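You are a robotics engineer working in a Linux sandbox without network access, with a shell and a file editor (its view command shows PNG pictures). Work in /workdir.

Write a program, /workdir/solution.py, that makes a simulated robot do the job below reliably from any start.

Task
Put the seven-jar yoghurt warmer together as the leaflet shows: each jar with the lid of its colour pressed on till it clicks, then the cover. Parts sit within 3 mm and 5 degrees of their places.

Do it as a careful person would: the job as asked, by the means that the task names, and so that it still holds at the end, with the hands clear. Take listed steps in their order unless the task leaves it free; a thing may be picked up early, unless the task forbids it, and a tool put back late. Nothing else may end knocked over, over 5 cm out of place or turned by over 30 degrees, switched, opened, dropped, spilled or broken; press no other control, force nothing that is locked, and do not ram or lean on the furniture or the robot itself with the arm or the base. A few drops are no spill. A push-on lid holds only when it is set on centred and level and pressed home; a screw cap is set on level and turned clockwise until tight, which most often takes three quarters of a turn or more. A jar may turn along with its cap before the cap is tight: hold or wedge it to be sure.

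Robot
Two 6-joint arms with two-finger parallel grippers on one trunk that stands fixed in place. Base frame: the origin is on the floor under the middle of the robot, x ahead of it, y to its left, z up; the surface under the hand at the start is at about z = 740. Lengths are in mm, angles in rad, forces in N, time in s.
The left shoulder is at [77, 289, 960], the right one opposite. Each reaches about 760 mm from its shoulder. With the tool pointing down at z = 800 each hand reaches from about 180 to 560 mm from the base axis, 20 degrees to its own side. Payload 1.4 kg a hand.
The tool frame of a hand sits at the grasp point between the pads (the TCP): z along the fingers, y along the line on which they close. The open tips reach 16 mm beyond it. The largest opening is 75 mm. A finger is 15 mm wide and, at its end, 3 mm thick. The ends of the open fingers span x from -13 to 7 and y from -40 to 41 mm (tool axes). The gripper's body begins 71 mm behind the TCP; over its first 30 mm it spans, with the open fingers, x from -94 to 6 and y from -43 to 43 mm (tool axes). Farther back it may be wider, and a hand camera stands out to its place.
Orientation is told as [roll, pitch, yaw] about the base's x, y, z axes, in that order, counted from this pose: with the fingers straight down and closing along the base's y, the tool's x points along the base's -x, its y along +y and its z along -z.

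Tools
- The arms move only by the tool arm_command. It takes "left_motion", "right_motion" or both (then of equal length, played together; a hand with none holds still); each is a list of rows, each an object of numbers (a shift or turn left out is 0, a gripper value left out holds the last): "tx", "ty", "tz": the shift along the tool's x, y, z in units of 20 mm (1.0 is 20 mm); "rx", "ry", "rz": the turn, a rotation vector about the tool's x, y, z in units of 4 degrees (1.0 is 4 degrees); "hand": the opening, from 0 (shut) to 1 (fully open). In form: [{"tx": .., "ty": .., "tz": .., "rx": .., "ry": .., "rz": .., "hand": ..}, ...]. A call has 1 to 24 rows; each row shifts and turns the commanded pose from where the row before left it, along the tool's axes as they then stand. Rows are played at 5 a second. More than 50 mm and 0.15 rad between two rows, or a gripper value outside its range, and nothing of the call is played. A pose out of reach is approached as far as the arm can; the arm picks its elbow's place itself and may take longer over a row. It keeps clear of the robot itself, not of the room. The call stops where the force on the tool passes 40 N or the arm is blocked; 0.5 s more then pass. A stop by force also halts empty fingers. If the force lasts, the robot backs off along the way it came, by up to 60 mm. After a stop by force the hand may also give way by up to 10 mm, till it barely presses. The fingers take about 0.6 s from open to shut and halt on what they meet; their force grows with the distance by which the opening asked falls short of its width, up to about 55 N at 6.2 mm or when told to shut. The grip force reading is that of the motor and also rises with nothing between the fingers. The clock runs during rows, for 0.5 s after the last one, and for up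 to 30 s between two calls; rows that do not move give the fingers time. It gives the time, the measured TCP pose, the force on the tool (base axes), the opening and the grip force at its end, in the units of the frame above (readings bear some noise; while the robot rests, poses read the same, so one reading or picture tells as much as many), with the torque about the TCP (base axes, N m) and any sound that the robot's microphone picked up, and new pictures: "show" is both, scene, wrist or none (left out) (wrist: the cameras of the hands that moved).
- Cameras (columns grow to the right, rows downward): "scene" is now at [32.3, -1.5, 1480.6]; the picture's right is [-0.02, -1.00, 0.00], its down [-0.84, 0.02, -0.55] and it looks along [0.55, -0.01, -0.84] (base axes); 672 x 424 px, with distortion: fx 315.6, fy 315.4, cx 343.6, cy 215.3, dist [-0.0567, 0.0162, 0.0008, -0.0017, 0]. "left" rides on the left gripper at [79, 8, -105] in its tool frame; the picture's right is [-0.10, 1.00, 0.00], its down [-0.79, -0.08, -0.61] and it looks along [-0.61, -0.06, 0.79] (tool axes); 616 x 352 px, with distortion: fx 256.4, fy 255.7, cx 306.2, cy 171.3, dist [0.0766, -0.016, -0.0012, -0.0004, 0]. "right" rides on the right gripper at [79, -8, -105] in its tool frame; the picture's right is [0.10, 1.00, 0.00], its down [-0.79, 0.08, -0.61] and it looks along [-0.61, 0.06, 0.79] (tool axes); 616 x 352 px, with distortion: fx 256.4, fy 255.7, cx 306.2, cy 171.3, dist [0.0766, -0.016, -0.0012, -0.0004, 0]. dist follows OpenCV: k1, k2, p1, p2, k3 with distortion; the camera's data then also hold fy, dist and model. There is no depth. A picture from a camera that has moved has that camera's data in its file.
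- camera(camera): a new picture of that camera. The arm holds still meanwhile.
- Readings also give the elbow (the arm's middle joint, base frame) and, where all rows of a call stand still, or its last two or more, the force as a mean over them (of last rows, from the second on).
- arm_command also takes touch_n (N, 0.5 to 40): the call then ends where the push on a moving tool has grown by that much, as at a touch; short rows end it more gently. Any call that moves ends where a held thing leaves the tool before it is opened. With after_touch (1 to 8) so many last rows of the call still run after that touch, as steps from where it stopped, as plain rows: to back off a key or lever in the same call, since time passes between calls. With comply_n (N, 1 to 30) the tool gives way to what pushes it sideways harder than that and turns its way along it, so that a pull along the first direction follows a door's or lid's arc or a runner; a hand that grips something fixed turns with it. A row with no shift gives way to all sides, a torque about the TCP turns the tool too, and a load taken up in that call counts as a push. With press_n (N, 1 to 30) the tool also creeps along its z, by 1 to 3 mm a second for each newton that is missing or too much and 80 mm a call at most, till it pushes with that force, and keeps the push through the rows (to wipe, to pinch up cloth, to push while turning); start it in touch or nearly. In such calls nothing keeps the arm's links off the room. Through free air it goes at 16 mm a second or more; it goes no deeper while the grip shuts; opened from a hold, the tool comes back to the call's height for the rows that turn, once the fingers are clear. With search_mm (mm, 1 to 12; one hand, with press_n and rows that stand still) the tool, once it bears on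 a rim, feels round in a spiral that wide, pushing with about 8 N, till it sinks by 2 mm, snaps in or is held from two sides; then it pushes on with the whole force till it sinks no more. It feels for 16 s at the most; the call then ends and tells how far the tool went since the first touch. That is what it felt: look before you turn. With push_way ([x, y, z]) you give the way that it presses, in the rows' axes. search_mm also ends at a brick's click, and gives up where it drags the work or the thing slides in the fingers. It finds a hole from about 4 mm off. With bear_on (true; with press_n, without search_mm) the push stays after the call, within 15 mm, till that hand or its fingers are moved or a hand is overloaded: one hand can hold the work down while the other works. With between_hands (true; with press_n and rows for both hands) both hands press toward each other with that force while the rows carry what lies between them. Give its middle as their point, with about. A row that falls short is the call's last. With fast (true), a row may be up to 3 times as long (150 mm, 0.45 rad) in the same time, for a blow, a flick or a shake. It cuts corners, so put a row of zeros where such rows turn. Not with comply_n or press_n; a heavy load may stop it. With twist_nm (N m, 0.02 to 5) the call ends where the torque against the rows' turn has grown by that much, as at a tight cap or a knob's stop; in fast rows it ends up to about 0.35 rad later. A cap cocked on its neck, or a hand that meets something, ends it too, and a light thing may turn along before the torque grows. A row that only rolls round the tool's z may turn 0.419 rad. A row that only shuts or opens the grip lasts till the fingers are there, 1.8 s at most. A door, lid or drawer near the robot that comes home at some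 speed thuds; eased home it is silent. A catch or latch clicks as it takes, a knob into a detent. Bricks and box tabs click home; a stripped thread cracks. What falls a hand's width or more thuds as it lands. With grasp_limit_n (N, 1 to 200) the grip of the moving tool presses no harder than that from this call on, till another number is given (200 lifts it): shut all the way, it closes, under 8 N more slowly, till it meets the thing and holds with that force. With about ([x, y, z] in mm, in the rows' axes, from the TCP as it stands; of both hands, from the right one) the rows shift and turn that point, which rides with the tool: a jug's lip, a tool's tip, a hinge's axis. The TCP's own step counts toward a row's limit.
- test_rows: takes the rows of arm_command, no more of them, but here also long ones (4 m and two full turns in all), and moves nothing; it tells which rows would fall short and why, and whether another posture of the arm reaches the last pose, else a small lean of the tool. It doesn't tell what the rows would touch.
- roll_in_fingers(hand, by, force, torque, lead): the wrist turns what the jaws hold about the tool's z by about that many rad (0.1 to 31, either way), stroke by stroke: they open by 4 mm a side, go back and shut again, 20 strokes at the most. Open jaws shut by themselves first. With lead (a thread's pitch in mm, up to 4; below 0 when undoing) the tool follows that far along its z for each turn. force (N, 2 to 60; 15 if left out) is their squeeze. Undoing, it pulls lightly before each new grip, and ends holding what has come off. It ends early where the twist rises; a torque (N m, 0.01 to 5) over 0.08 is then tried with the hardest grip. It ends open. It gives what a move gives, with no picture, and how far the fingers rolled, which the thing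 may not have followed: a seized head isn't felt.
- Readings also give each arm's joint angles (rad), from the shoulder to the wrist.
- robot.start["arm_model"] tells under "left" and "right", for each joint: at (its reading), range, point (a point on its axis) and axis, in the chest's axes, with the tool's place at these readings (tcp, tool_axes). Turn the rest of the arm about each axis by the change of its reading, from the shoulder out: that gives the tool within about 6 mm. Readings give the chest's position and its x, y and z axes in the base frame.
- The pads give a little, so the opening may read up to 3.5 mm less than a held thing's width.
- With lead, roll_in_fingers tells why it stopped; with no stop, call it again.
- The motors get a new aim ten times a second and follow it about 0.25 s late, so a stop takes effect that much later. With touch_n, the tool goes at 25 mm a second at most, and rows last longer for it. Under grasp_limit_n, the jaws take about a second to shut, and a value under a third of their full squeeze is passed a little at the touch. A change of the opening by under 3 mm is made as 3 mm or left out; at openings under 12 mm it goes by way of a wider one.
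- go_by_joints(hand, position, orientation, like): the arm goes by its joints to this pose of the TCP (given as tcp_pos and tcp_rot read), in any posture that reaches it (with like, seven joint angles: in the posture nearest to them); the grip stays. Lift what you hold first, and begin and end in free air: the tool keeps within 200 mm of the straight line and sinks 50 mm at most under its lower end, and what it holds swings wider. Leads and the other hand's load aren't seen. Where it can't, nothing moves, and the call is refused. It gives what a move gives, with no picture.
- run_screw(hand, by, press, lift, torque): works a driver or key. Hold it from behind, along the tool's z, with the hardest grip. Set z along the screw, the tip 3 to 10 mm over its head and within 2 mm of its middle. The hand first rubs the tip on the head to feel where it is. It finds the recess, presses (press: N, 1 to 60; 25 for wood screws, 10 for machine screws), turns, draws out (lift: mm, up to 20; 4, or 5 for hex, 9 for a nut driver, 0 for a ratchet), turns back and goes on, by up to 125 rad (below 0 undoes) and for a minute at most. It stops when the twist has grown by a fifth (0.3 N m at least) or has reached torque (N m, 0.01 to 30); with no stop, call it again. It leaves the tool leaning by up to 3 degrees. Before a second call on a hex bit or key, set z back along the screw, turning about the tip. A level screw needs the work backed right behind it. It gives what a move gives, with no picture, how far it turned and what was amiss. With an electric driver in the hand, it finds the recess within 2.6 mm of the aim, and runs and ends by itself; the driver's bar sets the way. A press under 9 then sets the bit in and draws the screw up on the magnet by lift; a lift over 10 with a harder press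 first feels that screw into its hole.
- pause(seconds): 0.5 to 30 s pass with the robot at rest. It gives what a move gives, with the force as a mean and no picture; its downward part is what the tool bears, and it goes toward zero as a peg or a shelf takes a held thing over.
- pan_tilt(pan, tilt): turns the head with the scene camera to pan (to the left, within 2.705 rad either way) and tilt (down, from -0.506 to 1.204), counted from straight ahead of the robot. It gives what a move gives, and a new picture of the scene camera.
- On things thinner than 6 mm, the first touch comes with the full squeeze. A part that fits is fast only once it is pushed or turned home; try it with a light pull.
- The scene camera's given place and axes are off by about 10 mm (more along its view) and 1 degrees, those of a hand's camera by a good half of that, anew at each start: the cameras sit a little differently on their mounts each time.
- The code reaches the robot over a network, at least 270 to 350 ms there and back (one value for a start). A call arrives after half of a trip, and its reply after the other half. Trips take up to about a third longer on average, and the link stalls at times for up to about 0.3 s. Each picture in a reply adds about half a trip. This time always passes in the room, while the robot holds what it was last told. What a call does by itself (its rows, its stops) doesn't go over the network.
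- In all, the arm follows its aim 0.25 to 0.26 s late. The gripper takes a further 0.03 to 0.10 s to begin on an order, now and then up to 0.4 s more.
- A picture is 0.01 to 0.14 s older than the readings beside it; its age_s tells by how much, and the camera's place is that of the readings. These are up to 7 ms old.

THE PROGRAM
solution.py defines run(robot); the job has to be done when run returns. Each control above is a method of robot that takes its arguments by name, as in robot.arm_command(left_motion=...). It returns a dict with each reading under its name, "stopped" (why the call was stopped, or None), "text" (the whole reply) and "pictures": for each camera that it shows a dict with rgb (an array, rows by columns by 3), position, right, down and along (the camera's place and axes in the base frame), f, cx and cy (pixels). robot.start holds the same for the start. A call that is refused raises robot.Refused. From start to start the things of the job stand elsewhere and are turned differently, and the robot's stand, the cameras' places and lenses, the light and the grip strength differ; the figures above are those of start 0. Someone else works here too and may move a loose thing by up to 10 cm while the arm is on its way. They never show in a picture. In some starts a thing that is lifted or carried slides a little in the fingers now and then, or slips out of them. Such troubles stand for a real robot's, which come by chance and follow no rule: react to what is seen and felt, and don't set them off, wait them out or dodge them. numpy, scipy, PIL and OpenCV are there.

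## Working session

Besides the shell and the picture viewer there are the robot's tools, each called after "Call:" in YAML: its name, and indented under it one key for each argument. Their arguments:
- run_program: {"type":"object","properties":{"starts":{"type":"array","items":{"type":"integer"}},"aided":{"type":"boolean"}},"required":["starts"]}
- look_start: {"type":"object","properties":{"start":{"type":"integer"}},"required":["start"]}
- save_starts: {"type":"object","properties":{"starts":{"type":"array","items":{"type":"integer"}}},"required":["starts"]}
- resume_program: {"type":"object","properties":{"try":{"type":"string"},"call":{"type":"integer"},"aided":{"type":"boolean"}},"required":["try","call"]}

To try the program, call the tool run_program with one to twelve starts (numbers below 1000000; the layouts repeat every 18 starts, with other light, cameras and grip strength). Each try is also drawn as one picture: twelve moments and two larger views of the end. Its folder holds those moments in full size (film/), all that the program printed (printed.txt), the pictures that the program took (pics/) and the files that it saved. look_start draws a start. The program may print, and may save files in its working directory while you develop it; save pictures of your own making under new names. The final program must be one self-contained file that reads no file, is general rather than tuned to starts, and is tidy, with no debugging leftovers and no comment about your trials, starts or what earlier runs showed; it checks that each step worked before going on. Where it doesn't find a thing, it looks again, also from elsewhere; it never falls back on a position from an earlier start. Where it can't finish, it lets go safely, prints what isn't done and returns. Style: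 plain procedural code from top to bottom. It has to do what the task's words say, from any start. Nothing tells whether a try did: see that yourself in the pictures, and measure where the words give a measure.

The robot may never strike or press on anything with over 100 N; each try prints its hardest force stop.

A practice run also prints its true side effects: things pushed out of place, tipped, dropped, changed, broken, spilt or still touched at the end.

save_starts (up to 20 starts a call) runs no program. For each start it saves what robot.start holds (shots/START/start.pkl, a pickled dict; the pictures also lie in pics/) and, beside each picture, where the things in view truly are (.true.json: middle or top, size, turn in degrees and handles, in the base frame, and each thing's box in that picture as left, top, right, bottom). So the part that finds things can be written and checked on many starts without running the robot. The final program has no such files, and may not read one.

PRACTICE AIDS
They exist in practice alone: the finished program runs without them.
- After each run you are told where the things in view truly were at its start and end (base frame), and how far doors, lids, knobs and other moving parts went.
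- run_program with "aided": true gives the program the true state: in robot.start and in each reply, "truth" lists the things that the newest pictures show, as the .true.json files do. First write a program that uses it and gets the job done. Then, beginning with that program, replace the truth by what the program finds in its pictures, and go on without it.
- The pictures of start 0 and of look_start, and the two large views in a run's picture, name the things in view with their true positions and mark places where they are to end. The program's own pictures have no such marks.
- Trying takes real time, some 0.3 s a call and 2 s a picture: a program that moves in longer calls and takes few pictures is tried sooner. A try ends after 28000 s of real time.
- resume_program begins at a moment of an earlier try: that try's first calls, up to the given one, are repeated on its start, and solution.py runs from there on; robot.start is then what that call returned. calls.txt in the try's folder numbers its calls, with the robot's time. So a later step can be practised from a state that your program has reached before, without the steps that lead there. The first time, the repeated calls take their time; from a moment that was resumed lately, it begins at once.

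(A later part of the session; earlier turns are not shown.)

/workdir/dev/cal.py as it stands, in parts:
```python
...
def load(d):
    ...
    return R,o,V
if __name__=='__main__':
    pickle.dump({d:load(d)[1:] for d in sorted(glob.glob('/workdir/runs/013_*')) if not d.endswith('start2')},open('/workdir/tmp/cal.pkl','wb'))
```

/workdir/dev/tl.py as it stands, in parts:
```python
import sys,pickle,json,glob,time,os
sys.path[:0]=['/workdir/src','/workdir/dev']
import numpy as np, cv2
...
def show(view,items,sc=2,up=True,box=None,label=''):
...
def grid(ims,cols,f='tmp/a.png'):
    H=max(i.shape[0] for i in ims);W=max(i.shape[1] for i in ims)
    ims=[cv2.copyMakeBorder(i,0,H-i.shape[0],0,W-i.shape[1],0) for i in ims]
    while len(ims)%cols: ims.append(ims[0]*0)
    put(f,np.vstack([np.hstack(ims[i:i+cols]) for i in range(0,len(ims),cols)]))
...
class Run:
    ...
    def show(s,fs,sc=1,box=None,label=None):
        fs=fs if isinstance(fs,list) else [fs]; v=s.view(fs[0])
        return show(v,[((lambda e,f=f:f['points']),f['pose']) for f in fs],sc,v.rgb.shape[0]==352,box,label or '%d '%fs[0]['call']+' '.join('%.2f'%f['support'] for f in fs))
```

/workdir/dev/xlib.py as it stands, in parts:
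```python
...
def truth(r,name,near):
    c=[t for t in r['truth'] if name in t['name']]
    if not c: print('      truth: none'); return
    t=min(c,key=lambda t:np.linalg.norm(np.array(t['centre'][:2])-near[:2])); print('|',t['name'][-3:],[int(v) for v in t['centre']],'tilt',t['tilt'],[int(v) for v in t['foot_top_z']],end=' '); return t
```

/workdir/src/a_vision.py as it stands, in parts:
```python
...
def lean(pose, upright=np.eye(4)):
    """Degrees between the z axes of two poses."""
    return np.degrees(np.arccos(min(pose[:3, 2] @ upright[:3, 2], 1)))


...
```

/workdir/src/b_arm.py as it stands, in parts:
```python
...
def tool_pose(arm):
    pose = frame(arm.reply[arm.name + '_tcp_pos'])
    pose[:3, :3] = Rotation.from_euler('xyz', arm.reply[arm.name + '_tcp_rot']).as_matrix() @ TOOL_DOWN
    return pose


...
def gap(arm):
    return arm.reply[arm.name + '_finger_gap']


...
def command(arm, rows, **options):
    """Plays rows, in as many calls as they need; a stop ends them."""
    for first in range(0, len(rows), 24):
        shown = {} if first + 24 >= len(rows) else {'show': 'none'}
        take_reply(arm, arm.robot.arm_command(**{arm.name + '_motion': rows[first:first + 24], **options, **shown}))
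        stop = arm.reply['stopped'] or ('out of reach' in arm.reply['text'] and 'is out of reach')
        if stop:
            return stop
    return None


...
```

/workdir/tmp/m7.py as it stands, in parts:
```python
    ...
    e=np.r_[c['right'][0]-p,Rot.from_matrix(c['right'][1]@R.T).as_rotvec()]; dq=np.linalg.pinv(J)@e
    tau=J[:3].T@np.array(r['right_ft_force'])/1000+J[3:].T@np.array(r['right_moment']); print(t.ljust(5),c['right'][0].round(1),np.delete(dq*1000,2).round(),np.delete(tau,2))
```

Call:
run_program:
  starts: [0,1,12]
  aided: true

```text
start 0: the program crashed; ended at 359 s after 136 calls; force stops 0; side effects: none; picture: runs/014_start0/film.png
truly, at the start (base frame, mm): jar warmer middle [513.0, -122.0, 769.0], turned -104.0 degrees; white banded jar middle [425.0, -343.0, 784.0], turned -90.0 degrees; red banded jar middle [425.0, -421.0, 784.0], turned -90.0 degrees; green banded jar middle [520.0, -343.0, 784.0], turned -90.0 degrees; red banded jar middle [425.0, -499.0, 784.0], turned -90.0 degrees; green banded jar middle [520.0, -421.0, 784.0], turned -90.0 degrees; red banded jar middle [615.0, -343.0, 784.0], turned -90.0 degrees; green banded jar middle [615.0, -421.0, 784.0], turned -90.0 degrees; warmer cover middle [512.0, 327.0, 797.0], turned -93.0 degrees; white snap lid middle [520.0, -499.0, 756.0], turned -90.0 degrees; red snap lid middle [425.0, -577.0, 756.0], turned -90.0 degrees; green snap lid middle [520.0, -577.0, 756.0], turned -90.0 degrees; red snap lid middle [411.0, 478.0, 756.0], turned -93.0 degrees; green snap lid middle [615.0, -577.0, 756.0], turned -90.0 degrees; red snap lid middle [615.0, -499.0, 756.0], turned -90.0 degrees; green snap lid middle [627.0, 467.0, 756.0], turned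 -93.0 degrees
truly, at the end (base frame, mm): jar warmer middle [513.0, -122.0, 769.0], turned -104.0 degrees; white banded jar middle [515.0, -123.0, 806.0], turned -57.0 degrees; red banded jar middle [465.0, -175.0, 806.0], turned -57.0 degrees; green banded jar middle [444.0, -106.0, 806.0], turned -97.0 degrees; red banded jar middle [585.0, -141.0, 806.0], turned -44.0 degrees; green banded jar middle [535.0, -193.0, 806.0], turned -47.0 degrees; red banded jar middle [494.0, -55.0, 806.0], turned -21.0 degrees; green banded jar middle [566.0, -71.0, 806.0], turned -72.0 degrees; warmer cover middle [512.0, 327.0, 797.0], turned -93.0 degrees; white snap lid middle [265.0, -212.0, 747.0], turned -101.0 degrees; green snap lid middle [520.0, -577.0, 756.0], turned -90.0 degrees; red snap lid middle [411.0, 478.0, 756.0], turned -93.0 degrees; green snap lid middle [615.0, -577.0, 756.0], turned -90.0 degrees; red snap lid middle [615.0, -499.0, 756.0], turned -90.0 degrees; green snap lid middle [627.0, 467.0, 756.0], turned -93.0 degrees; cover board middle [513.0, 355.0, 745.0], turned -93.0 degrees
the green jar does not sit right
the white jar is not seen in its well
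cpu 55 calls 137
Traceback (most recent call last):
  File "solution.py", line 911, in run
    put_in(site, step)
    ~~~~~~^^^^^^^^^^^^
  File "solution.py", line 960, in _g
    r = f(*a, **k); e['result'] = _plain(r); return r
  File "solution.py", line 821, in put_in
    target = align(site, step, yaw, 13, 0.9)
  File "solution.py", line 960, in _g
    r = f(*a, **k); e['result'] = _plain(r); return r
  File "solution.py", line 789, in align
    raise Trouble(f'the {jar.colour} jar is not seen in its well')
<run_path>.Trouble: the white jar is not seen in its well

During handling of the above exception, another exception occurred:

Traceback (most recent call last):
  File "solution.py", line 971, in run
    _run(_Rec(robot))
    ~~~~^^^^^^^^^^^^^
  File "solution.py", line 920, in run
    recover(site)
    ~~~~~~~^^^^^^
  File "solution.py", line 960, in _g
    r = f(*a, **k); e['result'] = _plain(r); return r
  File "solution.py", line 898, in recover
    set_down(arm, free_spot(site, head_view(site)), [standing_warmer(site)])
    ~~~~~~~~^^^^^^^^^^^^^^^^^^^^^^^^^^^^^^^^^^^^^^^^^^^^^^^^^^^^^^^^^^^^^^^^
  File "solution.py", line 960, in _g
    r = f(*a, **k); e['result'] = _plain(r); return r
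  File "solution.py", line 750, in set_down
    see_held(arm, travel(arm, carrying(arm, frame(at + 30 * UP), yaw), look=True))
                  ~~~~~~^^^^^^^^^^^^^^^^^^^^^^^^^^^^^^^^^^^^^^^^^^^^^^^^^^^^^^^^^
  File "solution.py", line 510, in travel
    return move(arm, *above, within_reach(arm, goal), **options)
  File "solution.py", line 488, in move
    raise Trouble(f'the {arm.name} arm {stop}')
<run_path>.Trouble: the right arm stopped in row 11 (right hand): the held thing left the tool; the commanded pose is now the measured one

start 1: the program crashed; ended at 80 s after 24 calls; force stops 0; side effects: none; picture: runs/014_start1/film.png
truly, at the start (base frame, mm): jar warmer middle [535.0, -154.0, 769.0], turned -82.0 degrees; white banded jar middle [425.0, -343.0, 784.0], turned -90.0 degrees; red banded jar middle [425.0, -421.0, 784.0], turned -90.0 degrees; green banded jar middle [520.0, -343.0, 784.0], turned -90.0 degrees; red banded jar middle [425.0, -499.0, 784.0], turned -90.0 degrees; green banded jar middle [520.0, -421.0, 784.0], turned -90.0 degrees; red banded jar middle [615.0, -343.0, 784.0], turned -90.0 degrees; green banded jar middle [615.0, -421.0, 784.0], turned -90.0 degrees; warmer cover middle [494.0, 299.0, 797.0], turned -104.0 degrees; white snap lid middle [520.0, -499.0, 756.0], turned -90.0 degrees; red snap lid middle [425.0, -577.0, 756.0], turned -90.0 degrees; green snap lid middle [520.0, -577.0, 756.0], turned -90.0 degrees; red snap lid middle [425.0, 467.0, 756.0], turned -104.0 degrees; green snap lid middle [615.0, -577.0, 756.0], turned -90.0 degrees; red snap lid middle [615.0, -499.0, 756.0], turned -90.0 degrees; green snap lid middle [635.0, 414.0, 756.0], turned -104.0 degrees
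truly, at the end (base frame, mm): jar warmer middle [535.0, -154.0, 769.0], turned -82.0 degrees; white banded jar middle [424.0, -339.0, 784.0], turned -85.0 degrees; red banded jar middle [425.0, -421.0, 784.0], turned -90.0 degrees; green banded jar middle [520.0, -343.0, 784.0], turned -90.0 degrees; red banded jar middle [425.0, -499.0, 784.0], turned -90.0 degrees; green banded jar middle [520.0, -421.0, 784.0], turned -90.0 degrees; red banded jar middle [615.0, -343.0, 784.0], turned -90.0 degrees; green banded jar middle [615.0, -421.0, 784.0], turned -90.0 degrees; warmer cover middle [494.0, 299.0, 797.0], turned -104.0 degrees; white snap lid middle [520.0, -499.0, 756.0], turned -90.0 degrees; red snap lid middle [425.0, -577.0, 756.0], turned -90.0 degrees; green snap lid middle [520.0, -577.0, 756.0], turned -90.0 degrees; red snap lid middle [425.0, 467.0, 756.0], turned -104.0 degrees; green snap lid middle [615.0, -577.0, 756.0], turned -90.0 degrees; red snap lid middle [615.0, -499.0, 756.0], turned -90.0 degrees; green snap lid middle [635.0, 414.0, 756.0], turned -104.0 degrees
the right arm stopped in row 5 (right hand): the held thing left the tool; the commanded pose is now the measured one
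cpu 17 calls 25
Traceback (most recent call last):
  File "solution.py", line 911, in run
    put_in(site, step)
    ~~~~~~^^^^^^^^^^^^
  File "solution.py", line 960, in _g
    r = f(*a, **k); e['result'] = _plain(r); return r
  File "solution.py", line 812, in put_in
    view = travel(arm, over, look=True)
  File "solution.py", line 510, in travel
    return move(arm, *above, within_reach(arm, goal), **options)
  File "solution.py", line 488, in move
    raise Trouble(f'the {arm.name} arm {stop}')
<run_path>.Trouble: the right arm stopped in row 5 (right hand): the held thing left the tool; the commanded pose is now the measured one

During handling of the above exception, another exception occurred:

Traceback (most recent call last):
  File "solution.py", line 971, in run
    _run(_Rec(robot))
    ~~~~^^^^^^^^^^^^^
  File "solution.py", line 920, in run
    recover(site)
    ~~~~~~~^^^^^^
  File "solution.py", line 960, in _g
    r = f(*a, **k); e['result'] = _plain(r); return r
  File "solution.py", line 898, in recover
    set_down(arm, free_spot(site, head_view(site)), [standing_warmer(site)])
    ~~~~~~~~^^^^^^^^^^^^^^^^^^^^^^^^^^^^^^^^^^^^^^^^^^^^^^^^^^^^^^^^^^^^^^^^
  File "solution.py", line 960, in _g
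    r = f(*a, **k); e['result'] = _plain(r); return r
  File "solution.py", line 750, in set_down
    see_held(arm, travel(arm, carrying(arm, frame(at + 30 * UP), yaw), look=True))
    ~~~~~~~~^^^^^^^^^^^^^^^^^^^^^^^^^^^^^^^^^^^^^^^^^^^^^^^^^^^^^^^^^^^^^^^^^^^^^^
  File "solution.py", line 729, in see_held
    check_grip(arm)
    ~~~~~~~~~~^^^^^
  File "solution.py", line 724, in check_grip
    raise Trouble(f'the {thing.colour} {thing.kind.name} is not in the fingers')
<run_path>.Trouble: the white jar is not in the fingers

start 12: the program crashed; ended at 450 s after 182 calls; force stops 0; side effects: none; picture: runs/014_start12/film.png
truly, at the start (base frame, mm): jar warmer middle [482.0, -129.0, 769.0], turned -107.0 degrees; white banded jar middle [425.0, -343.0, 784.0], turned -90.0 degrees; red banded jar middle [425.0, -421.0, 784.0], turned -90.0 degrees; green banded jar middle [520.0, -343.0, 784.0], turned -90.0 degrees; red banded jar middle [425.0, -499.0, 784.0], turned -90.0 degrees; green banded jar middle [520.0, -421.0, 784.0], turned -90.0 degrees; red banded jar middle [615.0, -343.0, 784.0], turned -90.0 degrees; green banded jar middle [615.0, -421.0, 784.0], turned -90.0 degrees; warmer cover middle [484.0, 317.0, 797.0], turned -89.0 degrees; white snap lid middle [520.0, -499.0, 756.0], turned -90.0 degrees; red snap lid middle [425.0, -577.0, 756.0], turned -90.0 degrees; green snap lid middle [520.0, -577.0, 756.0], turned -90.0 degrees; red snap lid middle [374.0, 462.0, 756.0], turned -89.0 degrees; green snap lid middle [615.0, -577.0, 756.0], turned -90.0 degrees; red snap lid middle [615.0, -499.0, 756.0], turned -90.0 degrees; green snap lid middle [590.0, 464.0, 756.0], turned -89.0 degrees
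truly, at the end (base frame, mm): jar warmer middle [482.0, -129.0, 769.0], turned -107.0 degrees; white banded jar middle [484.0, -130.0, 806.0], turned -30.0 degrees; red banded jar middle [431.0, -180.0, 806.0], turned -55.0 degrees; green banded jar middle [414.0, -109.0, 806.0], turned -97.0 degrees; red banded jar middle [553.0, -150.0, 806.0], turned -45.0 degrees; green banded jar middle [500.0, -199.0, 806.0], turned -108.0 degrees; red banded jar middle [467.0, -60.0, 806.0], turned -25.0 degrees; green banded jar middle [536.0, -81.0, 806.0], turned -73.0 degrees; warmer cover middle [484.0, 317.0, 797.0], turned -89.0 degrees; white snap lid middle [484.0, -130.0, 837.0], turned -15.0 degrees; red snap lid middle [431.0, -180.0, 837.0], turned -10.0 degrees; green snap lid middle [520.0, -577.0, 756.0], turned -90.0 degrees; red snap lid middle [374.0, 462.0, 756.0], turned -89.0 degrees; green snap lid middle [615.0, -577.0, 756.0], turned -90.0 degrees; red snap lid middle [244.0, -419.0, 746.0], turned -152.0 degrees; green snap lid middle [590.0, 464.0, 756.0], turned -89.0 degrees
the green jar does not sit right
the red jar is not seen in its well
cpu 64 calls 183
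Traceback (most recent call last):
  File "solution.py", line 911, in run
    put_in(site, step)
    ~~~~~~^^^^^^^^^^^^
  File "solution.py", line 960, in _g
    r = f(*a, **k); e['result'] = _plain(r); return r
  File "solution.py", line 821, in put_in
    target = align(site, step, yaw, 13, 0.9)
  File "solution.py", line 960, in _g
    r = f(*a, **k); e['result'] = _plain(r); return r
  File "solution.py", line 789, in align
    raise Trouble(f'the {jar.colour} jar is not seen in its well')
<run_path>.Trouble: the red jar is not seen in its well

During handling of the above exception, another exception occurred:

Traceback (most recent call last):
  File "solution.py", line 971, in run
    _run(_Rec(robot))
    ~~~~^^^^^^^^^^^^^
  File "solution.py", line 920, in run
    recover(site)
    ~~~~~~~^^^^^^
  File "solution.py", line 960, in _g
    r = f(*a, **k); e['result'] = _plain(r); return r
  File "solution.py", line 898, in recover
    set_down(arm, free_spot(site, head_view(site)), [standing_warmer(site)])
    ~~~~~~~~^^^^^^^^^^^^^^^^^^^^^^^^^^^^^^^^^^^^^^^^^^^^^^^^^^^^^^^^^^^^^^^^
  File "solution.py", line 960, in _g
    r = f(*a, **k); e['result'] = _plain(r); return r
  File "solution.py", line 750, in set_down
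    see_held(arm, travel(arm, carrying(arm, frame(at + 30 * UP), yaw), look=True))
                  ~~~~~~^^^^^^^^^^^^^^^^^^^^^^^^^^^^^^^^^^^^^^^^^^^^^^^^^^^^^^^^^
  File "solution.py", line 510, in travel
    return move(arm, *above, within_reach(arm, goal), **options)
  File "solution.py", line 488, in move
    raise Trouble(f'the {arm.name} arm {stop}')
<run_path>.Trouble: the right arm stopped in row 6 (right hand): the held thing left the tool; the commanded pose is now the measured one
```

```bash
cd /workdir && cat > dev/lg.py <<'E'
# usage: lg.py RUNDIR first last   -- one line a call, with fits and the truth of the nearest thing
import sys; sys.path.insert(0,'/workdir/dev')
from tl import *
def pose_of(r,h):
    return np.array(r[h+'_tcp_pos'])
def line(R,i,fits=True):
    name,kw,r=R.log[i]; h='left' if 'left_motion' in kw else 'right'; s='%d %.0fs %s'%(i,r['time'],'>'.join(r.get('by',[])[-4:]).replace('>command','').replace('>move','.m'))
    if name=='arm_command':
        p=pose_of(r,h); s+=' %s%d %s F%s g%.1f'%(h[0],len(kw[h+'_motion']),p.round(1),np.round(r[h+'_ft_force']).astype(int),r[h+'_finger_gap'])
        ex=[l for l in r['text'].split('\n') if l.startswith('heard') or 'reach' in l]
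        if r['stopped']: s+=' STOP '+r['stopped'][:70].replace('(right hand)','').replace('stopped in ','')
        s+=' '.join(['']+ex)[:60]
        T=[t for t in r.get('truth') or [] if 'warmer' not in t['name'] or 'cover' in t['name']]
        for t in sorted(T,key=lambda t:np.linalg.norm(np.array(t['centre'])-p+[0,0,35]))[:2]:
            if np.linalg.norm(np.array(t['centre'][:2])-p[:2])<40: s+=' |%s%s %d,%d,%d t%d'%(t['name'][0],t['name'][-3],*t['centre'][:2],t['foot_top_z'][0],t['tilt'])
    if fits:
        for f in R.fits:
            if f['call']==i: s+='\n      %s %s %.2f n%d %s d%s lean %.1f'%([b for b in f['by'] if b!='locate'][-1],f['shape'][:4],f['support'],len(f['points'][0]),f['pose'][:3,3].round(1),(f['pose']-f['guess'])[:3,3].round(1),lean(f['pose']))
    return s.replace('[ ','[').replace('  ',' ').replace('  ',' ')
if __name__=='__main__':
    d=sys.argv[1]; R=Run(glob.glob('/workdir/runs/*'+d)[0])
    for i in range(int(sys.argv[2]),min(int(sys.argv[3]),len(R.log))): print(line(R,i,len(sys.argv)<5))
E
python3 dev/lg.py 014_start1 14 30; python3 dev/lg.py 014_start0 128 140;  python3 dev/lg.py 014_start12 177 190
```

```text
14 56s pick>travel.m r10 [382.9 -337.1 887.8] F[-1 0 -1] g69.1
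  pick JAR 0.66 n223 [422.3 -343.5 747.9] d[-12.7 1.5 -2.1] lean 0.0
  pick JAR 0.65 n223 [422.2 -343.5 747.9] d[-0. 0. 0.] lean 0.0
15 59s fetch>pick.m r5 [421.5 -343.4 844.1] F[0 0 0] g69.1 |wj 425,-343,750 t0
  pick JAR 0.68 n223 [422.1 -344.8 748.1] d[-0.1 -1.3 0.3] lean 0.1
16 63s fetch>pick>lower r10 [422.2 -344.6 807.5] F[0 0 1] g69.1 |wj 425,-343,750 t0
17 64s fetch>pick.m r2 [422.1 -344.8 807.6] F[0 0 1] g69.1 |wj 425,-343,750 t0
  pick JAR 0.65 n223 [422.1 -344. 747.6] d[-0. 0.8 -0.5] lean 0.3
18 67s fetch>pick>grip r1 [421.3 -345. 807.3] F[-1 0 1] g52.2 |wj 424,-344,750 t0
19 68s put_in>travel.m r14 [423. -344.5 924.3] F[2 1 0] g0.0 STOP row 5 : the held thing left the tool; the comma |wj 424,-339,750 t0
20 70s recover.m r2 [422.6 -344.8 963.2] F[2 -1 0] g0.0 |wj 424,-339,750 t0
21 72s head_view>travel.m r8 [250.2 -488.7 989.5] F[1 -1 1] g0.0
128 336s pick>settle.m r1 [516.5 -494.5 768.4] F[-2 1 1] g75.0 |wl 520,-499,750 t0
129 338s fetch>pick>grip r1 [515.8 -494.8 769.2] F[1 -1 2] g56.5 |wl 520,-498,750 t0
130 343s put_in>travel.m r22 [492. -153.2 890.5] F[-2 -1 0] g56.5 |wl 492,-150,872 t1 |rj 465,-175,772 t0
  see_held LID 0.82 n104 [494.6 -151.8 872.3] d[-0. -0.1 -0.4] lean 0.6
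  see_warmer ? 0.60 n1772 [518.1 -124. 741.5] d[-1.5 0.6 -1. ] lean 0.5
131 346s put_in.m r2 [514. -125.6 881. ] F[-5 -1 -1] g56.5 |wl 514,-124,862 t1 |wj 515,-123,772 t0
132 347s put_in>align.m r4 [513.7 -126.5 864.4] F[0 0 0] g56.5 |wl 514,-124,845 t1 |wj 515,-123,772 t0
  see_held LID 0.74 n104 [516.6 -125.3 846.8] d[-0.2 -0.2 0.2] lean 0.6
  see_warmer ? 0.60 n1776 [517.3 -124.3 742.2] d[-0.8 -0.3 0.8] lean 0.2
  see_seated ? 0.43 n223 [518.1 -124.4 773.9] d[0.9 0.4 0.2] lean 0.2
133 350s recover.m r2 [514.2 -126.7 903.1] F[2 2 0] g56.5 |wl 514,-123,883 t1 |wj 515,-123,772 t0
134 355s head_view>travel.m r18 [249.8 -486.1 984.7] F[0 0 0] g56.5 |wl 254,-491,966 t1
177 440s put_in.m r2 [547.9 -155.1 883.2] F[-3 0 0] g56.6 |rl 551,-152,867 t0 |rj 553,-150,772 t0
178 442s put_in>align.m r4 [546.4 -154.8 861.6] F[0 0 0] g56.6 |rj 553,-150,772 t0 |rl 550,-152,845 t0
  see_held LID 0.96 n104 [551.3 -149.4 844.7] d[0.3 0.2 -0.1] lean 0.1
  see_warmer ? 0.54 n1467 [483.6 -128.9 741.5] d[0. 1. 0.1] lean 0.4
  see_seated ? 0.78 n217 [553.7 -148.5 772.6] d[-0. 0.3 0.5] lean 0.4
179 444s recover.m r2 [544.5 -154.9 898.4] F[0 1 -1] g56.6 |rl 548,-152,880 t1 |rj 553,-150,772 t0
180 448s head_view>travel.m r17 [249. -486. 985.1] F[-1 1 0] g56.6 |rl 251,-490,959 t10Traceback (most recent call last):
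  File "/workdir/dev/lg.py", line 22, in <module>
    for i in range(int(sys.argv[2]),min(int(sys.argv[3]),len(R.log))): print(line(R,i,len(sys.argv)<5))
                                                                             ~~~~^^^^^^^^^^^^^^^^^^^^^
  File "/workdir/dev/lg.py", line 7, in line
    name,kw,r=R.log[i]; h='left' if 'left_motion' in kw else 'right'; s='%d %.0fs %s'%(i,r['time'],'>'.join(r.get('by',[])[-4:]).replace('>command','').replace('>move','.m'))
                                                                                         ~^^^^^^^^
KeyError: 'time'
Traceback (most recent call last):
  File "/workdir/dev/lg.py", line 22, in <module>
    for i in range(int(sys.argv[2]),min(int(sys.argv[3]),len(R.log))): print(line(R,i,len(sys.argv)<5))
                                                                             ~~~~^^^^^^^^^^^^^^^^^^^^^
  File "/workdir/dev/lg.py", line 7, in line
    name,kw,r=R.log[i]; h='left' if 'left_motion' in kw else 'right'; s='%d %.0fs %s'%(i,r['time'],'>'.join(r.get('by',[])[-4:]).replace('>command','').replace('>move','.m'))
                                                                                         ~^^^^^^^^
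KeyError: 'time'
Traceback (most recent call last):
  File "/workdir/dev/lg.py", line 22, in <module>
    for i in range(int(sys.argv[2]),min(int(sys.argv[3]),len(R.log))): print(line(R,i,len(sys.argv)<5))
                                                                             ~~~~^^^^^^^^^^^^^^^^^^^^^
  File "/workdir/dev/lg.py", line 7, in line
    name,kw,r=R.log[i]; h='left' if 'left_motion' in kw else 'right'; s='%d %.0fs %s'%(i,r['time'],'>'.join(r.get('by',[])[-4:]).replace('>command','').replace('>move','.m'))
                                                                                         ~^^^^^^^^
KeyError: 'time'
```

```bash
cd /workdir && sed -i "s/r\['time'\]/r.get('time',0)/" dev/lg.py && python3 dev/lg.py 014_start12 128 190 | cut -c1-170;  python3 dev/lg.py 014_start0 135 140; python3 - <<'E'
import sys; sys.path.insert(0,'dev')
from tl import *
R=Run('runs/014_start1'); print([l for l in R.log[19][2]['text'].split('\n') if not l.startswith(('left','chest'))])
E
```

```text
128 335s fetch>pick>lower r5 [515.3 -498.1 770.8] F[1 -1 0] g75.0 |wl 520,-499,750 t0
129 337s fetch>pick.m r2 [515.2 -498. 770.6] F[0 0 1] g75.0 |wl 520,-499,750 t0
  pick LID 0.83 n104 [519.9 -500.2 751.4] d[0.4 0.5 -0.3] lean 0.9
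130 339s fetch>pick>grip r1 [515.2 -497.8 770.5] F[1 0 1] g56.6 |wl 520,-500,750 t0
131 344s put_in>travel.m r21 [454.6 -158.3 892.7] F[-1 -1 -1] g56.6 |wl 458,-156,872 t1 |rj 431,-180,772 t0
  see_held LID 0.77 n104 [457. -155.8 872.6] d[-0.1 -0.9 0.6] lean 1.0
  see_warmer ? 0.58 n1770 [482.8 -128.4 741.5] d[-2.3 2.1 -1.3] lean 0.5
132 346s put_in.m r2 [479.6 -133.6 882.9] F[-4 -1 -1] g56.6 |wl 483,-131,862 t1 |wj 484,-130,772 t0
133 348s put_in>align.m r4 [479.5 -131.2 867.4] F[0 0 0] g56.6 |wl 483,-129,847 t1 |wj 484,-130,772 t0
  see_held LID 0.80 n104 [482.2 -128.1 847.8] d[0. 0.1 -0. ] lean 0.4
  see_warmer ? 0.56 n1772 [482.2 -129.2 742.5] d[-0.6 -0.8 1. ] lean 0.3
  see_seated ? 0.57 n223 [483.2 -129.8 773.7] d[0.8 0.4 0.3] lean 0.3
134 351s put_in>align.m r3 [479.5 -132.3 864.1] F[1 0 0] g56.6 |wl 482,-129,843 t1 |wj 484,-130,772 t0
  see_held LID 0.78 n104 [482.2 -129.2 844.5] d[0. -0. 0.] lean 0.4
  see_warmer ? 0.62 n1764 [482.6 -130. 742.7] d[0.4 -0.8 0.2] lean 0.3
  see_seated ? 0.57 n223 [483.9 -130.4 774.1] d[0.2 0.2 0.2] lean 0.3
135 354s put_in>align.m r3 [481. -133.2 865.8] F[-2 0 0] g56.6 |wl 483,-129,845 t1 |wj 484,-130,772 t0
  see_held LID 0.83 n104 [483.8 -130.1 846.2] d[0. 0. -0.] lean 0.5
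  see_warmer ? 0.61 n1767 [482.7 -130.9 742.9] d[0.1 -0.9 0.1] lean 0.3
  see_seated ? 0.55 n223 [483.9 -131.4 774.4] d[-0.1 -0.1 0.2] lean 0.3
136 357s put_in>align.m r3 [481. -135.2 865.9] F[-2 -1 0] g56.6 |wl 483,-131,845 t0 |wj 484,-130,772 t0
  see_held LID 0.75 n104 [483.7 -132.1 846.3] d[-0. -0. 0.] lean 0.3
  see_warmer ? 0.62 n1766 [482.6 -130.7 742.5] d[-0.1 0.2 -0.3] lean 0.3
  see_seated ? 0.57 n223 [483.8 -131.4 774.3] d[-0. -0.1 0.2] lean 0.3
137 360s put_in>press_lid r2 [480.4 -134.9 860.8] F[-2 0 0] g56.6 |wj 484,-130,772 t0 |wl 483,-131,841 t0
138 361s put_in>press_lid r1 [481.2 -135.3 857.7] F[1 0 1] g56.6 |wj 484,-130,772 t0 |wl 484,-131,837 t0
139 362s put_in>press_lid r2 [481. -133.8 852.2] F[0 0 4] g56.6 |wj 484,-130,772 t0 |wl 484,-131,832 t1
140 363s put_in>press_lid r1 [481.5 -134.3 851.8] F[-1 0 6] g56.6 |wj 484,-130,772 t0 |wl 484,-131,832 t0
141 364s put_in>press_lid r1 [481.6 -134.1 851.2] F[-3 -1 7] g56.6 |wj 484,-130,772 t0 |wl 484,-130,832 t0
142 365s put_in>press_lid r1 [481.8 -134.6 850.8] F[0 -1 12] g56.6 |wj 484,-130,772 t0 |wl 484,-130,832 t0
143 366s put_in>press_lid r1 [481.4 -134. 850.5] F[-2 -1 11] g56.6 |wj 484,-130,772 t0 |wl 485,-130,832 t0
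144 367s put_in>press_lid r1 [481. -134. 849.4] F[-2 0 12] g56.6 heard: snap |wj 484,-130,772 t0 |wl 484,-130,831 t0
145 369s put_in>let_go>grip r1 [481.5 -133.5 851.4] F[1 1 0] g66.6 |wj 484,-130,772 t0 |wl 484,-130,831 t0
146 371s put_in>let_go.m r3 [478.7 -136.2 868.6] F[-2 -1 0] g66.6 |wl 484,-130,831 t0 |wj 484,-130,772 t0
147 373s inspect>travel.m r7 [451.8 -144.8 892.9] F[1 0 1] g74.6 |wl 484,-130,831 t0 |wj 484,-130,772 t0
  see_warmer ? 0.55 n1751 [482.4 -130.3 742.1] d[-0.2 0.4 -0.5] lean 0.3
  see_seated ? 0.70 n104 [483.2 -130.3 831.8] d[-0.1 0.3 -1.1] lean 0.3
148 378s head_view>travel.m r14 [246.6 -486.5 985.5] F[0 -1 1] g74.6
149 0s fetch>head_view
150 382s pick>travel.m r9 [386.1 -544.1 884.9] F[0 1 -1] g74.6
  pick LID 0.68 n104 [425.4 -578.6 750. ] d[-4.6 -3.6 0. ] lean 0.0
  pick LID 0.68 n104 [425.4 -578.6 750. ] d[-0. 0. 0.] lean 0.0
151 385s fetch>pick.m r7 [422.6 -574.8 790.2] F[0 -1 0] g74.6 |rl 425,-577,750 t0
  pick LID 0.84 n104 [425. -577.7 751.5] d[-0.4 0.9 1.5] lean 1.1
152 387s fetch>pick>lower r6 [422.7 -575.1 769.6] F[-1 1 0] g74.6 |rl 425,-577,750 t0
153 388s fetch>pick.m r2 [422.7 -575.2 769.7] F[0 1 0] g74.6 |rl 425,-577,750 t0
  pick LID 0.82 n104 [424.7 -578.5 751.9] d[-0.3 -0.8 0.3] lean 1.2
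154 390s pick>settle.m r1 [421.3 -576.4 769.2] F[-1 1 0] g74.6 |rl 425,-577,750 t0
155 392s fetch>pick>grip r1 [421.7 -576.7 769.2] F[-1 2 0] g56.6 |rl 426,-578,751 t0
156 397s put_in>travel.m r22 [401.7 -207.4 893.1] F[-1 0 -1] g56.6 |rl 404,-205,876 t1
  see_held LID 0.87 n104 [404. -204.4 874.5] d[0.5 0.1 0.6] lean 0.6
  see_warmer ? 0.62 n1619 [482.1 -128.5 740.4] d[-0.3 1.8 -1.7] lean 0.3
157 399s put_in.m r2 [427. -180.8 881. ] F[-2 0 0] g56.6 |rl 429,-178,864 t0 |rj 431,-180,772 t0
158 400s put_in>align.m r4 [427.4 -181.4 862.9] F[0 0 0] g56.6 |rj 431,-180,772 t0 |rl 430,-178,846 t1
  see_held LID 0.84 n104 [429.8 -178.3 845. ] d[-0. -0.2 0.2] lean 0.4
  see_warmer ? 0.62 n1597 [482. -130.2 740.8] d[-0.1 -1.7 0.4] lean 0.1
  see_seated ? 0.87 n223 [431.5 -179.9 771.1] d[-0.2 -0.1 0.2] lean 0.1
159 403s put_in>align.m r3 [429.6 -183.4 862.3] F[-2 0 0] g56.6 |rj 431,-180,772 t0 |rl 431,-180,845 t0
  see_held LID 0.82 n104 [431.9 -180.3 844.4] d[0. 0. -0.] lean 0.2
  see_warmer ? 0.61 n1582 [482.9 -130.7 740.8] d[0.9 -0.5 -0. ] lean 0.1
  see_seated ? 0.86 n223 [432. -180.3 771.2] d[-0.2 -0.1 0.2] lean 0.1
160 404s put_in>press_lid r2 [429.3 -182.9 855.6] F[0 0 1] g56.6 |rj 431,-180,772 t0 |rl 431,-180,839 t0
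161 406s put_in>press_lid r1 [429. -182.5 850.8] F[0 0 0] g56.6 |rj 431,-180,772 t0 |rl 431,-180,834 t1
162 407s put_in>press_lid r1 [429.8 -183.6 848.4] F[0 0 4] g56.6 |rj 431,-180,772 t0 |rl 431,-180,832 t1
163 408s put_in>press_lid r1 [429.3 -182.3 848. ] F[-1 0 7] g56.6 |rj 431,-180,772 t0 |rl 432,-180,832 t1
164 409s put_in>press_lid r1 [429.8 -183.6 847.2] F[-3 0 12] g56.6 |rj 431,-180,772 t0 |rl 432,-180,832 t1
165 410s put_in>press_lid r1 [429.3 -183.4 845.9] F[-3 -1 17] g56.6 heard: snap |rj 431,-180,772 t0 |rl 431,-180,831 t0
166 412s put_in>let_go>grip r1 [429.4 -182.9 847. ] F[0 0 1] g66.5 |rj 431,-180,772 t0 |rl 431,-180,831 t0
167 413s put_in>let_go.m r3 [431.1 -183.5 864.7] F[1 0 -2] g66.5 |rl 431,-180,831 t0 |rj 431,-180,772 t0
168 415s inspect>travel.m r8 [399.9 -191.4 894.8] F[1 1 0] g75.0 |rl 431,-180,831 t0 |rj 431,-180,772 t0
  see_warmer ? 0.56 n1593 [482.5 -129.7 740.7] d[-0.4 1. -0.1] lean 0.4
  see_seated ? 0.89 n104 [431.7 -179.1 829.8] d[0.3 0. -0.3] lean 0.4
169 420s head_view>travel.m r12 [244.4 -488.5 984.7] F[0 1 -1] g75.0
170 0s fetch>head_view
171 425s pick>travel.m r14 [568.5 -474.9 881.3] F[0 0 -1] g75.0
  pick LID 0.74 n104 [617. -500. 750.4] d[-3. -5. 0.4] lean 0.0
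  pick LID 0.74 n104 [617. -500. 750.4] d[-0. 0. 0.] lean 0.0
172 428s fetch>pick.m r7 [609.5 -498.4 792. ] F[0 -1 0] g75.0 |rl 615,-499,750 t0
  pick LID 0.87 n104 [616. -501.1 751.8] d[-0.9 -1.1 1.4] lean 1.0
173 430s fetch>pick>lower r7 [609.1 -498.3 767.5] F[0 0 1] g75.0 |rl 615,-499,750 t0
174 431s fetch>pick.m r2 [609. -498.2 767.4] F[0 0 1] g75.0 |rl 615,-499,750 t0
  pick LID 0.85 n104 [616.3 -500.6 752.3] d[0.3 0.4 0.5] lean 1.1
175 433s fetch>pick>grip r1 [609.6 -498. 767.3] F[1 0 2] g56.6 |rl 615,-499,750 t0
176 438s put_in>travel.m r19 [518.4 -179.2 887.3] F[-2 0 0] g56.6 |rl 521,-176,870 t1 |gj 500,-199,772 t0
  see_held LID 0.92 n104 [522.7 -174.3 870. ] d[0.1 0.6 -0.5] lean 0.7
  see_warmer ? 0.57 n1494 [483.6 -129.9 741.4] d[1.1 -0.3 0.7] lean 0.5
177 440s put_in.m r2 [547.9 -155.1 883.2] F[-3 0 0] g56.6 |rl 551,-152,867 t0 |rj 553,-150,772 t0
178 442s put_in>align.m r4 [546.4 -154.8 861.6] F[0 0 0] g56.6 |rj 553,-150,772 t0 |rl 550,-152,845 t0
  see_held LID 0.96 n104 [551.3 -149.4 844.7] d[0.3 0.2 -0.1] lean 0.1
  see_warmer ? 0.54 n1467 [483.6 -128.9 741.5] d[0. 1. 0.1] lean 0.4
  see_seated ? 0.78 n217 [553.7 -148.5 772.6] d[-0. 0.3 0.5] lean 0.4
179 444s recover.m r2 [544.5 -154.9 898.4] F[0 1 -1] g56.6 |rl 548,-152,880 t1 |rj 553,-150,772 t0
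180 448s head_view>travel.m r17 [249. -486. 985.1] F[-1 1 0] g56.6 |rl 251,-490,959 t10
181 0s recover>head_view
182 450s set_down>travel.m r24 [257. -386.6 970.3] F[0 -1 1] g0.0 STOP row 6 : the held thing left the tool; the comma heard: thud |rl 244,-419,740 t0
135 0s recover>head_view
136 358s set_down>travel.m r24 [292.3 -147.9 936.9] F[2 0 1] g0.0 STOP row 11 : the held thing left the tool; the comm heard: thud
['time: 68.4', 'right_tcp_pos: [423.0, -344.5, 924.3]', 'right_tcp_rot: [-0.051, -0.349, -0.154]', 'right_ft_force: [2.5, 0.6, 0.4]', 'right_moment: [0.03, -0.03, 0.0]', 'right_finger_gap: 0.0', 'right_gripper_force: 39.6', 'right_joint angles: [-0.096, 0.225, 0.0, 1.794, 0.777, 1.641, 0.054]', 'right_elbow: [138.9, -308.0, 1216.9]', "right joints allow a turn about the tool's z of: [2.094, -2.094]", 'head pan, tilt: [-0.091, 1.018]', 'stopped in row 5 (right hand): the held thing left the tool; the commanded pose is now the measured one']
```

```bash
cd /workdir && cat > dev/st.py <<'E'
import sys; sys.path.insert(0,'/workdir/dev')
from tl import *
S={}
for d in sum((sorted(glob.glob('/workdir/runs/*'+a+'*')) for a in sys.argv[1:]),[]):
    if not os.path.exists(d+'/rec.pkl'): continue
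    for f in Run(d).fits:
        by=[b for b in f['by'] if b!='locate']; S.setdefault(('>'.join(by[-2:]),f['shape'][:4],f['colour']),[]).append(f['support'])
for k,v in sorted(S.items(),key=str): print(*k,len(v),np.sort(v)[:5],'med %.2f'%np.median(v))
E
python3 dev/st.py 014_; cat > tmp/v1.py <<'E'
import sys; sys.path.insert(0,'dev')
from tl import *
R=Run('runs/014_start0'); E=pickle.load(open(R.d+'/ev.pkl','rb'))
c=[e['last'] for e in E if e['name']=='inspect' and 'trouble' in e]+[132]; ims=[R.show([f for f in R.fits if f['call']==i],1.5) for i in c]
R=Run('runs/014_start12'); E=pickle.load(open(R.d+'/ev.pkl','rb'))
c=[e['last'] for e in E if e['name']=='inspect' and 'trouble' in e]+[178]; ims+=[R.show([f for f in R.fits if f['call']==i],1.5) for i in c]
grid(ims,2)
E
rm -f tmp/a.png; python3 tmp/v1.py
```

```text
align>see_held JAR green 12 [0.72 0.73 0.73 0.81 0.81] med 0.83
align>see_held JAR red 14 [0.77 0.77 0.78 0.8  0.81] med 0.84
align>see_held JAR white 2 [0.65 0.76] med 0.70
align>see_held LID red 3 [0.82 0.84 0.96] med 0.84
align>see_held LID white 5 [0.74 0.75 0.78 0.8  0.83] med 0.78
align>see_seated ? red 3 [0.78 0.86 0.87] med 0.86
align>see_seated ? white 5 [0.43 0.55 0.57 0.57 0.57] med 0.57
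align>see_warmer ? None 36 [0.52 0.53 0.54 0.54 0.55] med 0.67
calibrate_arm>calibrate_fingers fing dark 12 [0.9  0.92 0.94 0.96 0.96] med 0.96
calibrate_arm>find_warmer warm None 48 [0.29 0.29 0.3  0.32 0.77] med 0.85
fetch>pick JAR green 24 [0.69 0.69 0.7  0.78 0.78] med 0.80
fetch>pick JAR red 24 [0.76 0.77 0.77 0.78 0.78] med 0.82
fetch>pick JAR white 12 [0.57 0.65 0.65 0.66 0.67] med 0.70
fetch>pick LID red 8 [0.68 0.68 0.74 0.74 0.82] med 0.78
fetch>pick LID white 8 [0.62 0.62 0.64 0.64 0.79] med 0.72
fetch>survey JAR white 13 [0.19 0.22 0.23 0.24 0.26] med 0.26
inspect>see_seated ? green 6 [0.75 0.76 0.78 0.79 0.79] med 0.79
inspect>see_seated ? red 7 [0.71 0.71 0.82 0.83 0.83] med 0.83
inspect>see_seated ? white 3 [0.63 0.65 0.7 ] med 0.65
inspect>see_warmer ? None 16 [0.55 0.56 0.6  0.66 0.67] med 0.71
put_in>see_held JAR green 6 [0.74 0.79 0.82 0.84 0.88] med 0.83
put_in>see_held JAR red 6 [0.83 0.86 0.87 0.87 0.9 ] med 0.87
put_in>see_held JAR white 2 [0.71 0.77] med 0.74
put_in>see_held LID red 2 [0.87 0.92] med 0.89
put_in>see_held LID white 2 [0.77 0.82] med 0.79
put_in>see_warmer ? None 18 [0.57 0.58 0.6  0.61 0.62] med 0.71
set_up>find_warmer warm None 6 [0.71 0.71 0.71 0.72 0.72] med 0.71
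```

View /workdir/tmp/a.png

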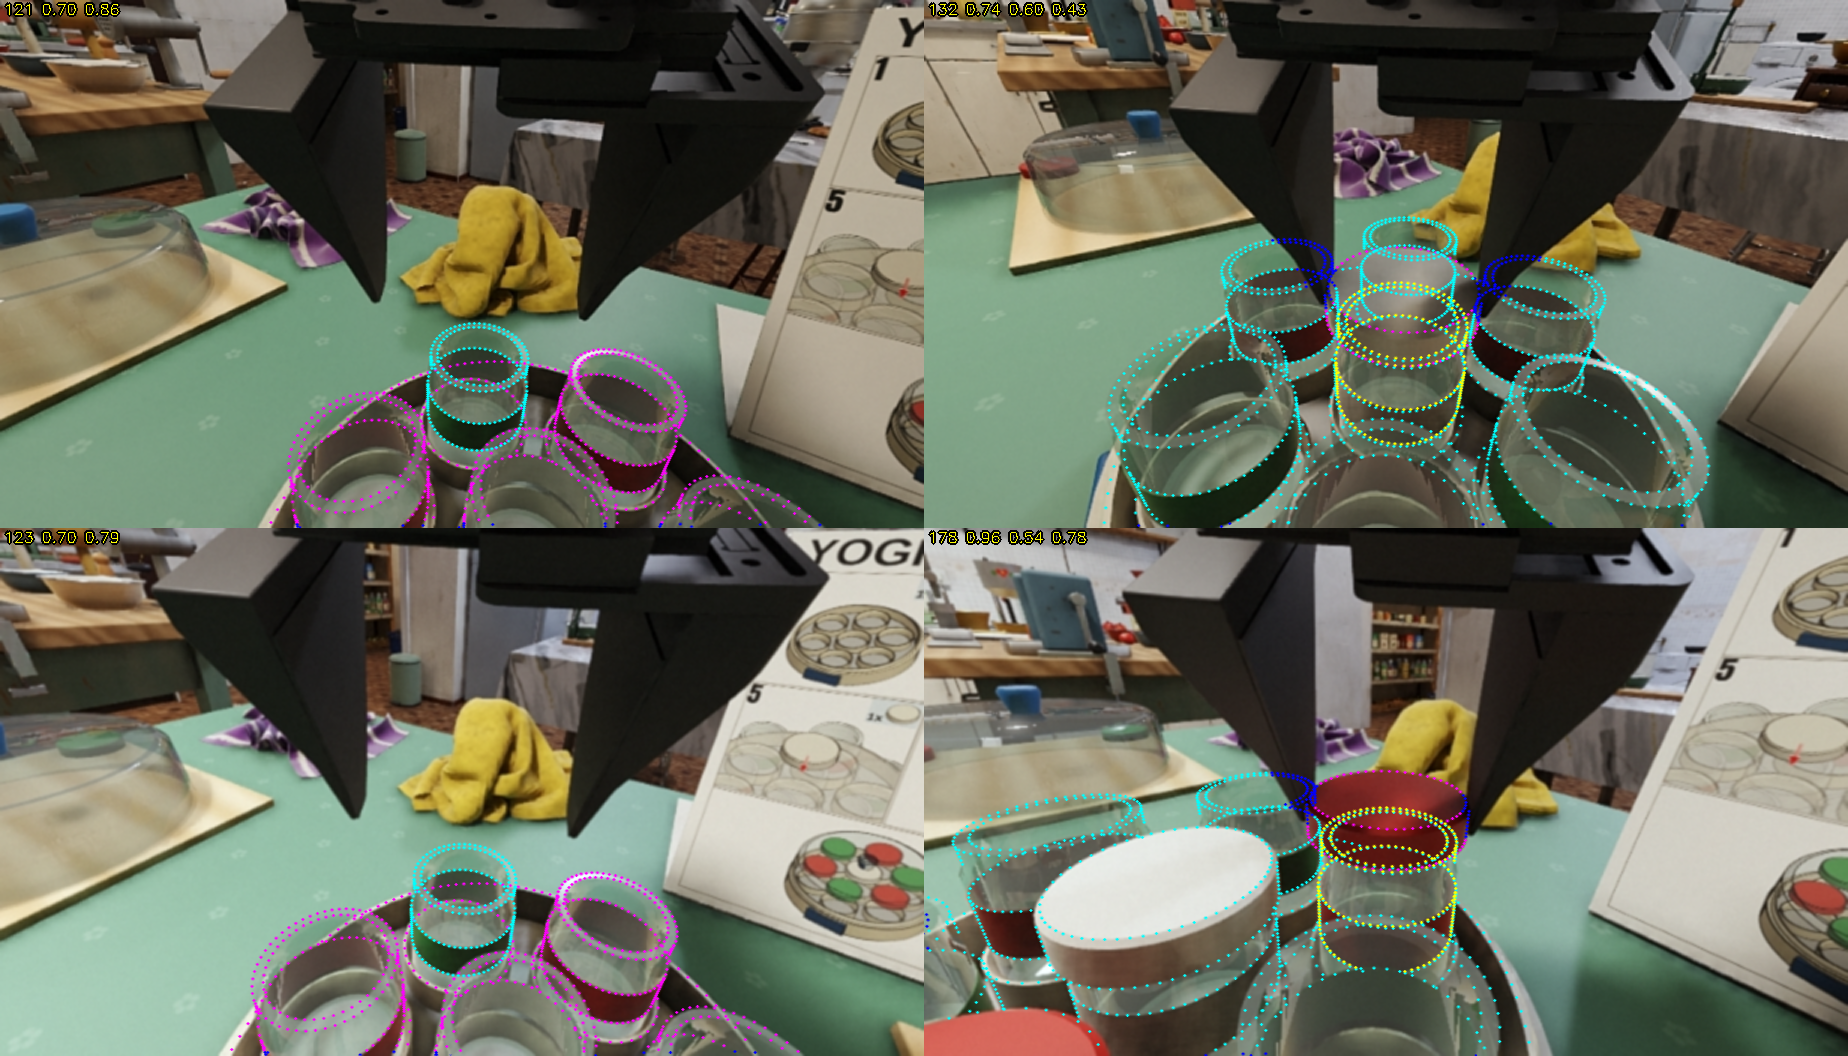

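```bash
cd /workdir && python3 dev/lg.py 014_start0 106 122 | cut -c1-170; python3 dev/lg.py 014_start12 123 124; cat > tmp/v1.py <<'E'
import sys; sys.path.insert(0,'dev')
from tl import *
ims=[]
for d in glob.glob('runs/014_*'):
    R=Run(d)
    for f in R.fits:
        if f['shape']=='warmer_outline' and f['support']<.5 and f['spread'][0]==2: ims.append(R.show(f,1.3)); print(d,f['call'],f['pose'][:3,3],f['guess'][:3,3])
grid(ims,2)
E
rm -f tmp/a.png; python3 tmp/v1.py
```

```text
106 279s inspect>travel.m r6 [502.1 -201.2 911.6] F[3 0 0] g74.8 |gj 535,-193,772 t0
  see_warmer ? 0.67 n1390 [517.2 -123.5 741.8] d[0.2 1.4 -0.4] lean 0.2
  see_seated ? 0.78 n223 [537.6 -192.8 772.2] d[1.1 -0.1 -1.8] lean 0.2
107 283s head_view>travel.m r13 [246.5 -484.1 984. ] F[0 1 -1] g74.8
108 0s fetch>head_view
109 290s pick>travel.m r13 [554.2 -418.1 887.2] F[-2 1 1] g68.8
  pick JAR 0.79 n223 [618.1 -421.4 749.3] d[8.1 8.6 -0.7] lean 0.0
  pick JAR 0.79 n223 [618.1 -421.4 749.2] d[0.1 -0. -0.1] lean 0.0
110 292s fetch>pick.m r5 [610.5 -418.3 842.1] F[0 0 1] g68.8 |gj 615,-421,750 t0
  pick JAR 0.85 n223 [618.3 -421.7 751.3] d[0.1 -0.3 2.1] lean 0.5
111 295s fetch>pick>lower r9 [610.8 -418.2 807.1] F[0 0 1] g68.8 |gj 615,-421,750 t0
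112 296s fetch>pick.m r2 [610.8 -418.2 807. ] F[-1 0 1] g68.8 |gj 615,-421,750 t0
  pick JAR 0.80 n223 [617.8 -422. 751.2] d[-0.4 -0.3 -0. ] lean 0.4
113 298s fetch>pick>grip r1 [610.7 -418.4 806.9] F[0 0 3] g52.0 |gj 615,-421,750 t0
114 303s put_in>travel.m r19 [523.3 -71.8 927.9] F[-2 0 0] g52.0 |gj 526,-70,870 t1 |rj 494,-55,772 t0
  see_held JAR 0.89 n223 [531.1 -71.5 871.3] d[-0. 0. 0.1] lean 0.6
  see_warmer ? 0.68 n1612 [518. -124.3 743.7] d[0.8 -0.7 2. ] lean 0.2
115 305s put_in.m r1 [548.8 -78.6 921.9] F[-4 -2 -1] g52.0 |gj 552,-78,864 t0
116 307s put_in>align.m r7 [559.9 -73.9 860.1] F[0 1 0] g52.0 |gj 563,-72,802 t1
  see_held JAR 0.87 n223 [568.4 -73.6 804. ] d[-0.1 -0.2 0. ] lean 0.2
  see_warmer ? 0.56 n1529 [519.9 -124. 742.7] d[1.9 0.2 -1.1] lean 0.4
117 309s put_in>align.m r3 [560.8 -72.4 857. ] F[1 0 0] g52.0 |gj 565,-72,799 t0
  see_held JAR 0.83 n223 [569.8 -72.2 801. ] d[0. 0.1 -0. ] lean 0.5
  see_warmer ? 0.58 n1524 [519.5 -122.6 742.5] d[-0.4 1.4 -0.1] lean 0.5
118 312s put_in>lower r8 [561.5 -70.7 830.6] F[0 0 0] g52.0 |gj 566,-71,773 t0
119 314s put_in>let_go>grip r1 [562.4 -71.1 831.4] F[-2 -1 0] g62.0 |gj 566,-71,772 t0
120 315s put_in>let_go.m r4 [564. -70.7 874.8] F[-2 -1 -1] g62.0 |gj 566,-71,772 t0
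121 317s inspect>travel.m r7 [533.7 -86. 910.1] F[1 2 0] g75.0 |gj 566,-71,772 t0
  see_warmer ? 0.70 n1614 [519.6 -124.6 742.4] d[0.1 -2. -0.1] lean 0.4
  see_seated ? 0.86 n223 [571.4 -73.3 773.7] d[1.5 0.2 -1.2] lean 0.3
123 320s inspect>travel.m r7 [504.9 -95.1 908.9] F[2 0 0] g75.0 |gj 536,-81,772 t0
  see_warmer ? 0.70 n1610 [485.1 -130.5 742.8] d[-0.4 0.1 0.4] lean 0.5
  see_seated ? 0.79 n223 [538. -81.3 773.5] d[1.1 -0.4 -1.8] lean 0.5
runs/014_start0 4 [ 530.58 -169.53  743.81] [ 531.09 -171.28  743.06]
runs/014_start0 5 [ 532.66 -157.4   749.8 ] [ 534.54 -159.04  748.36]
```

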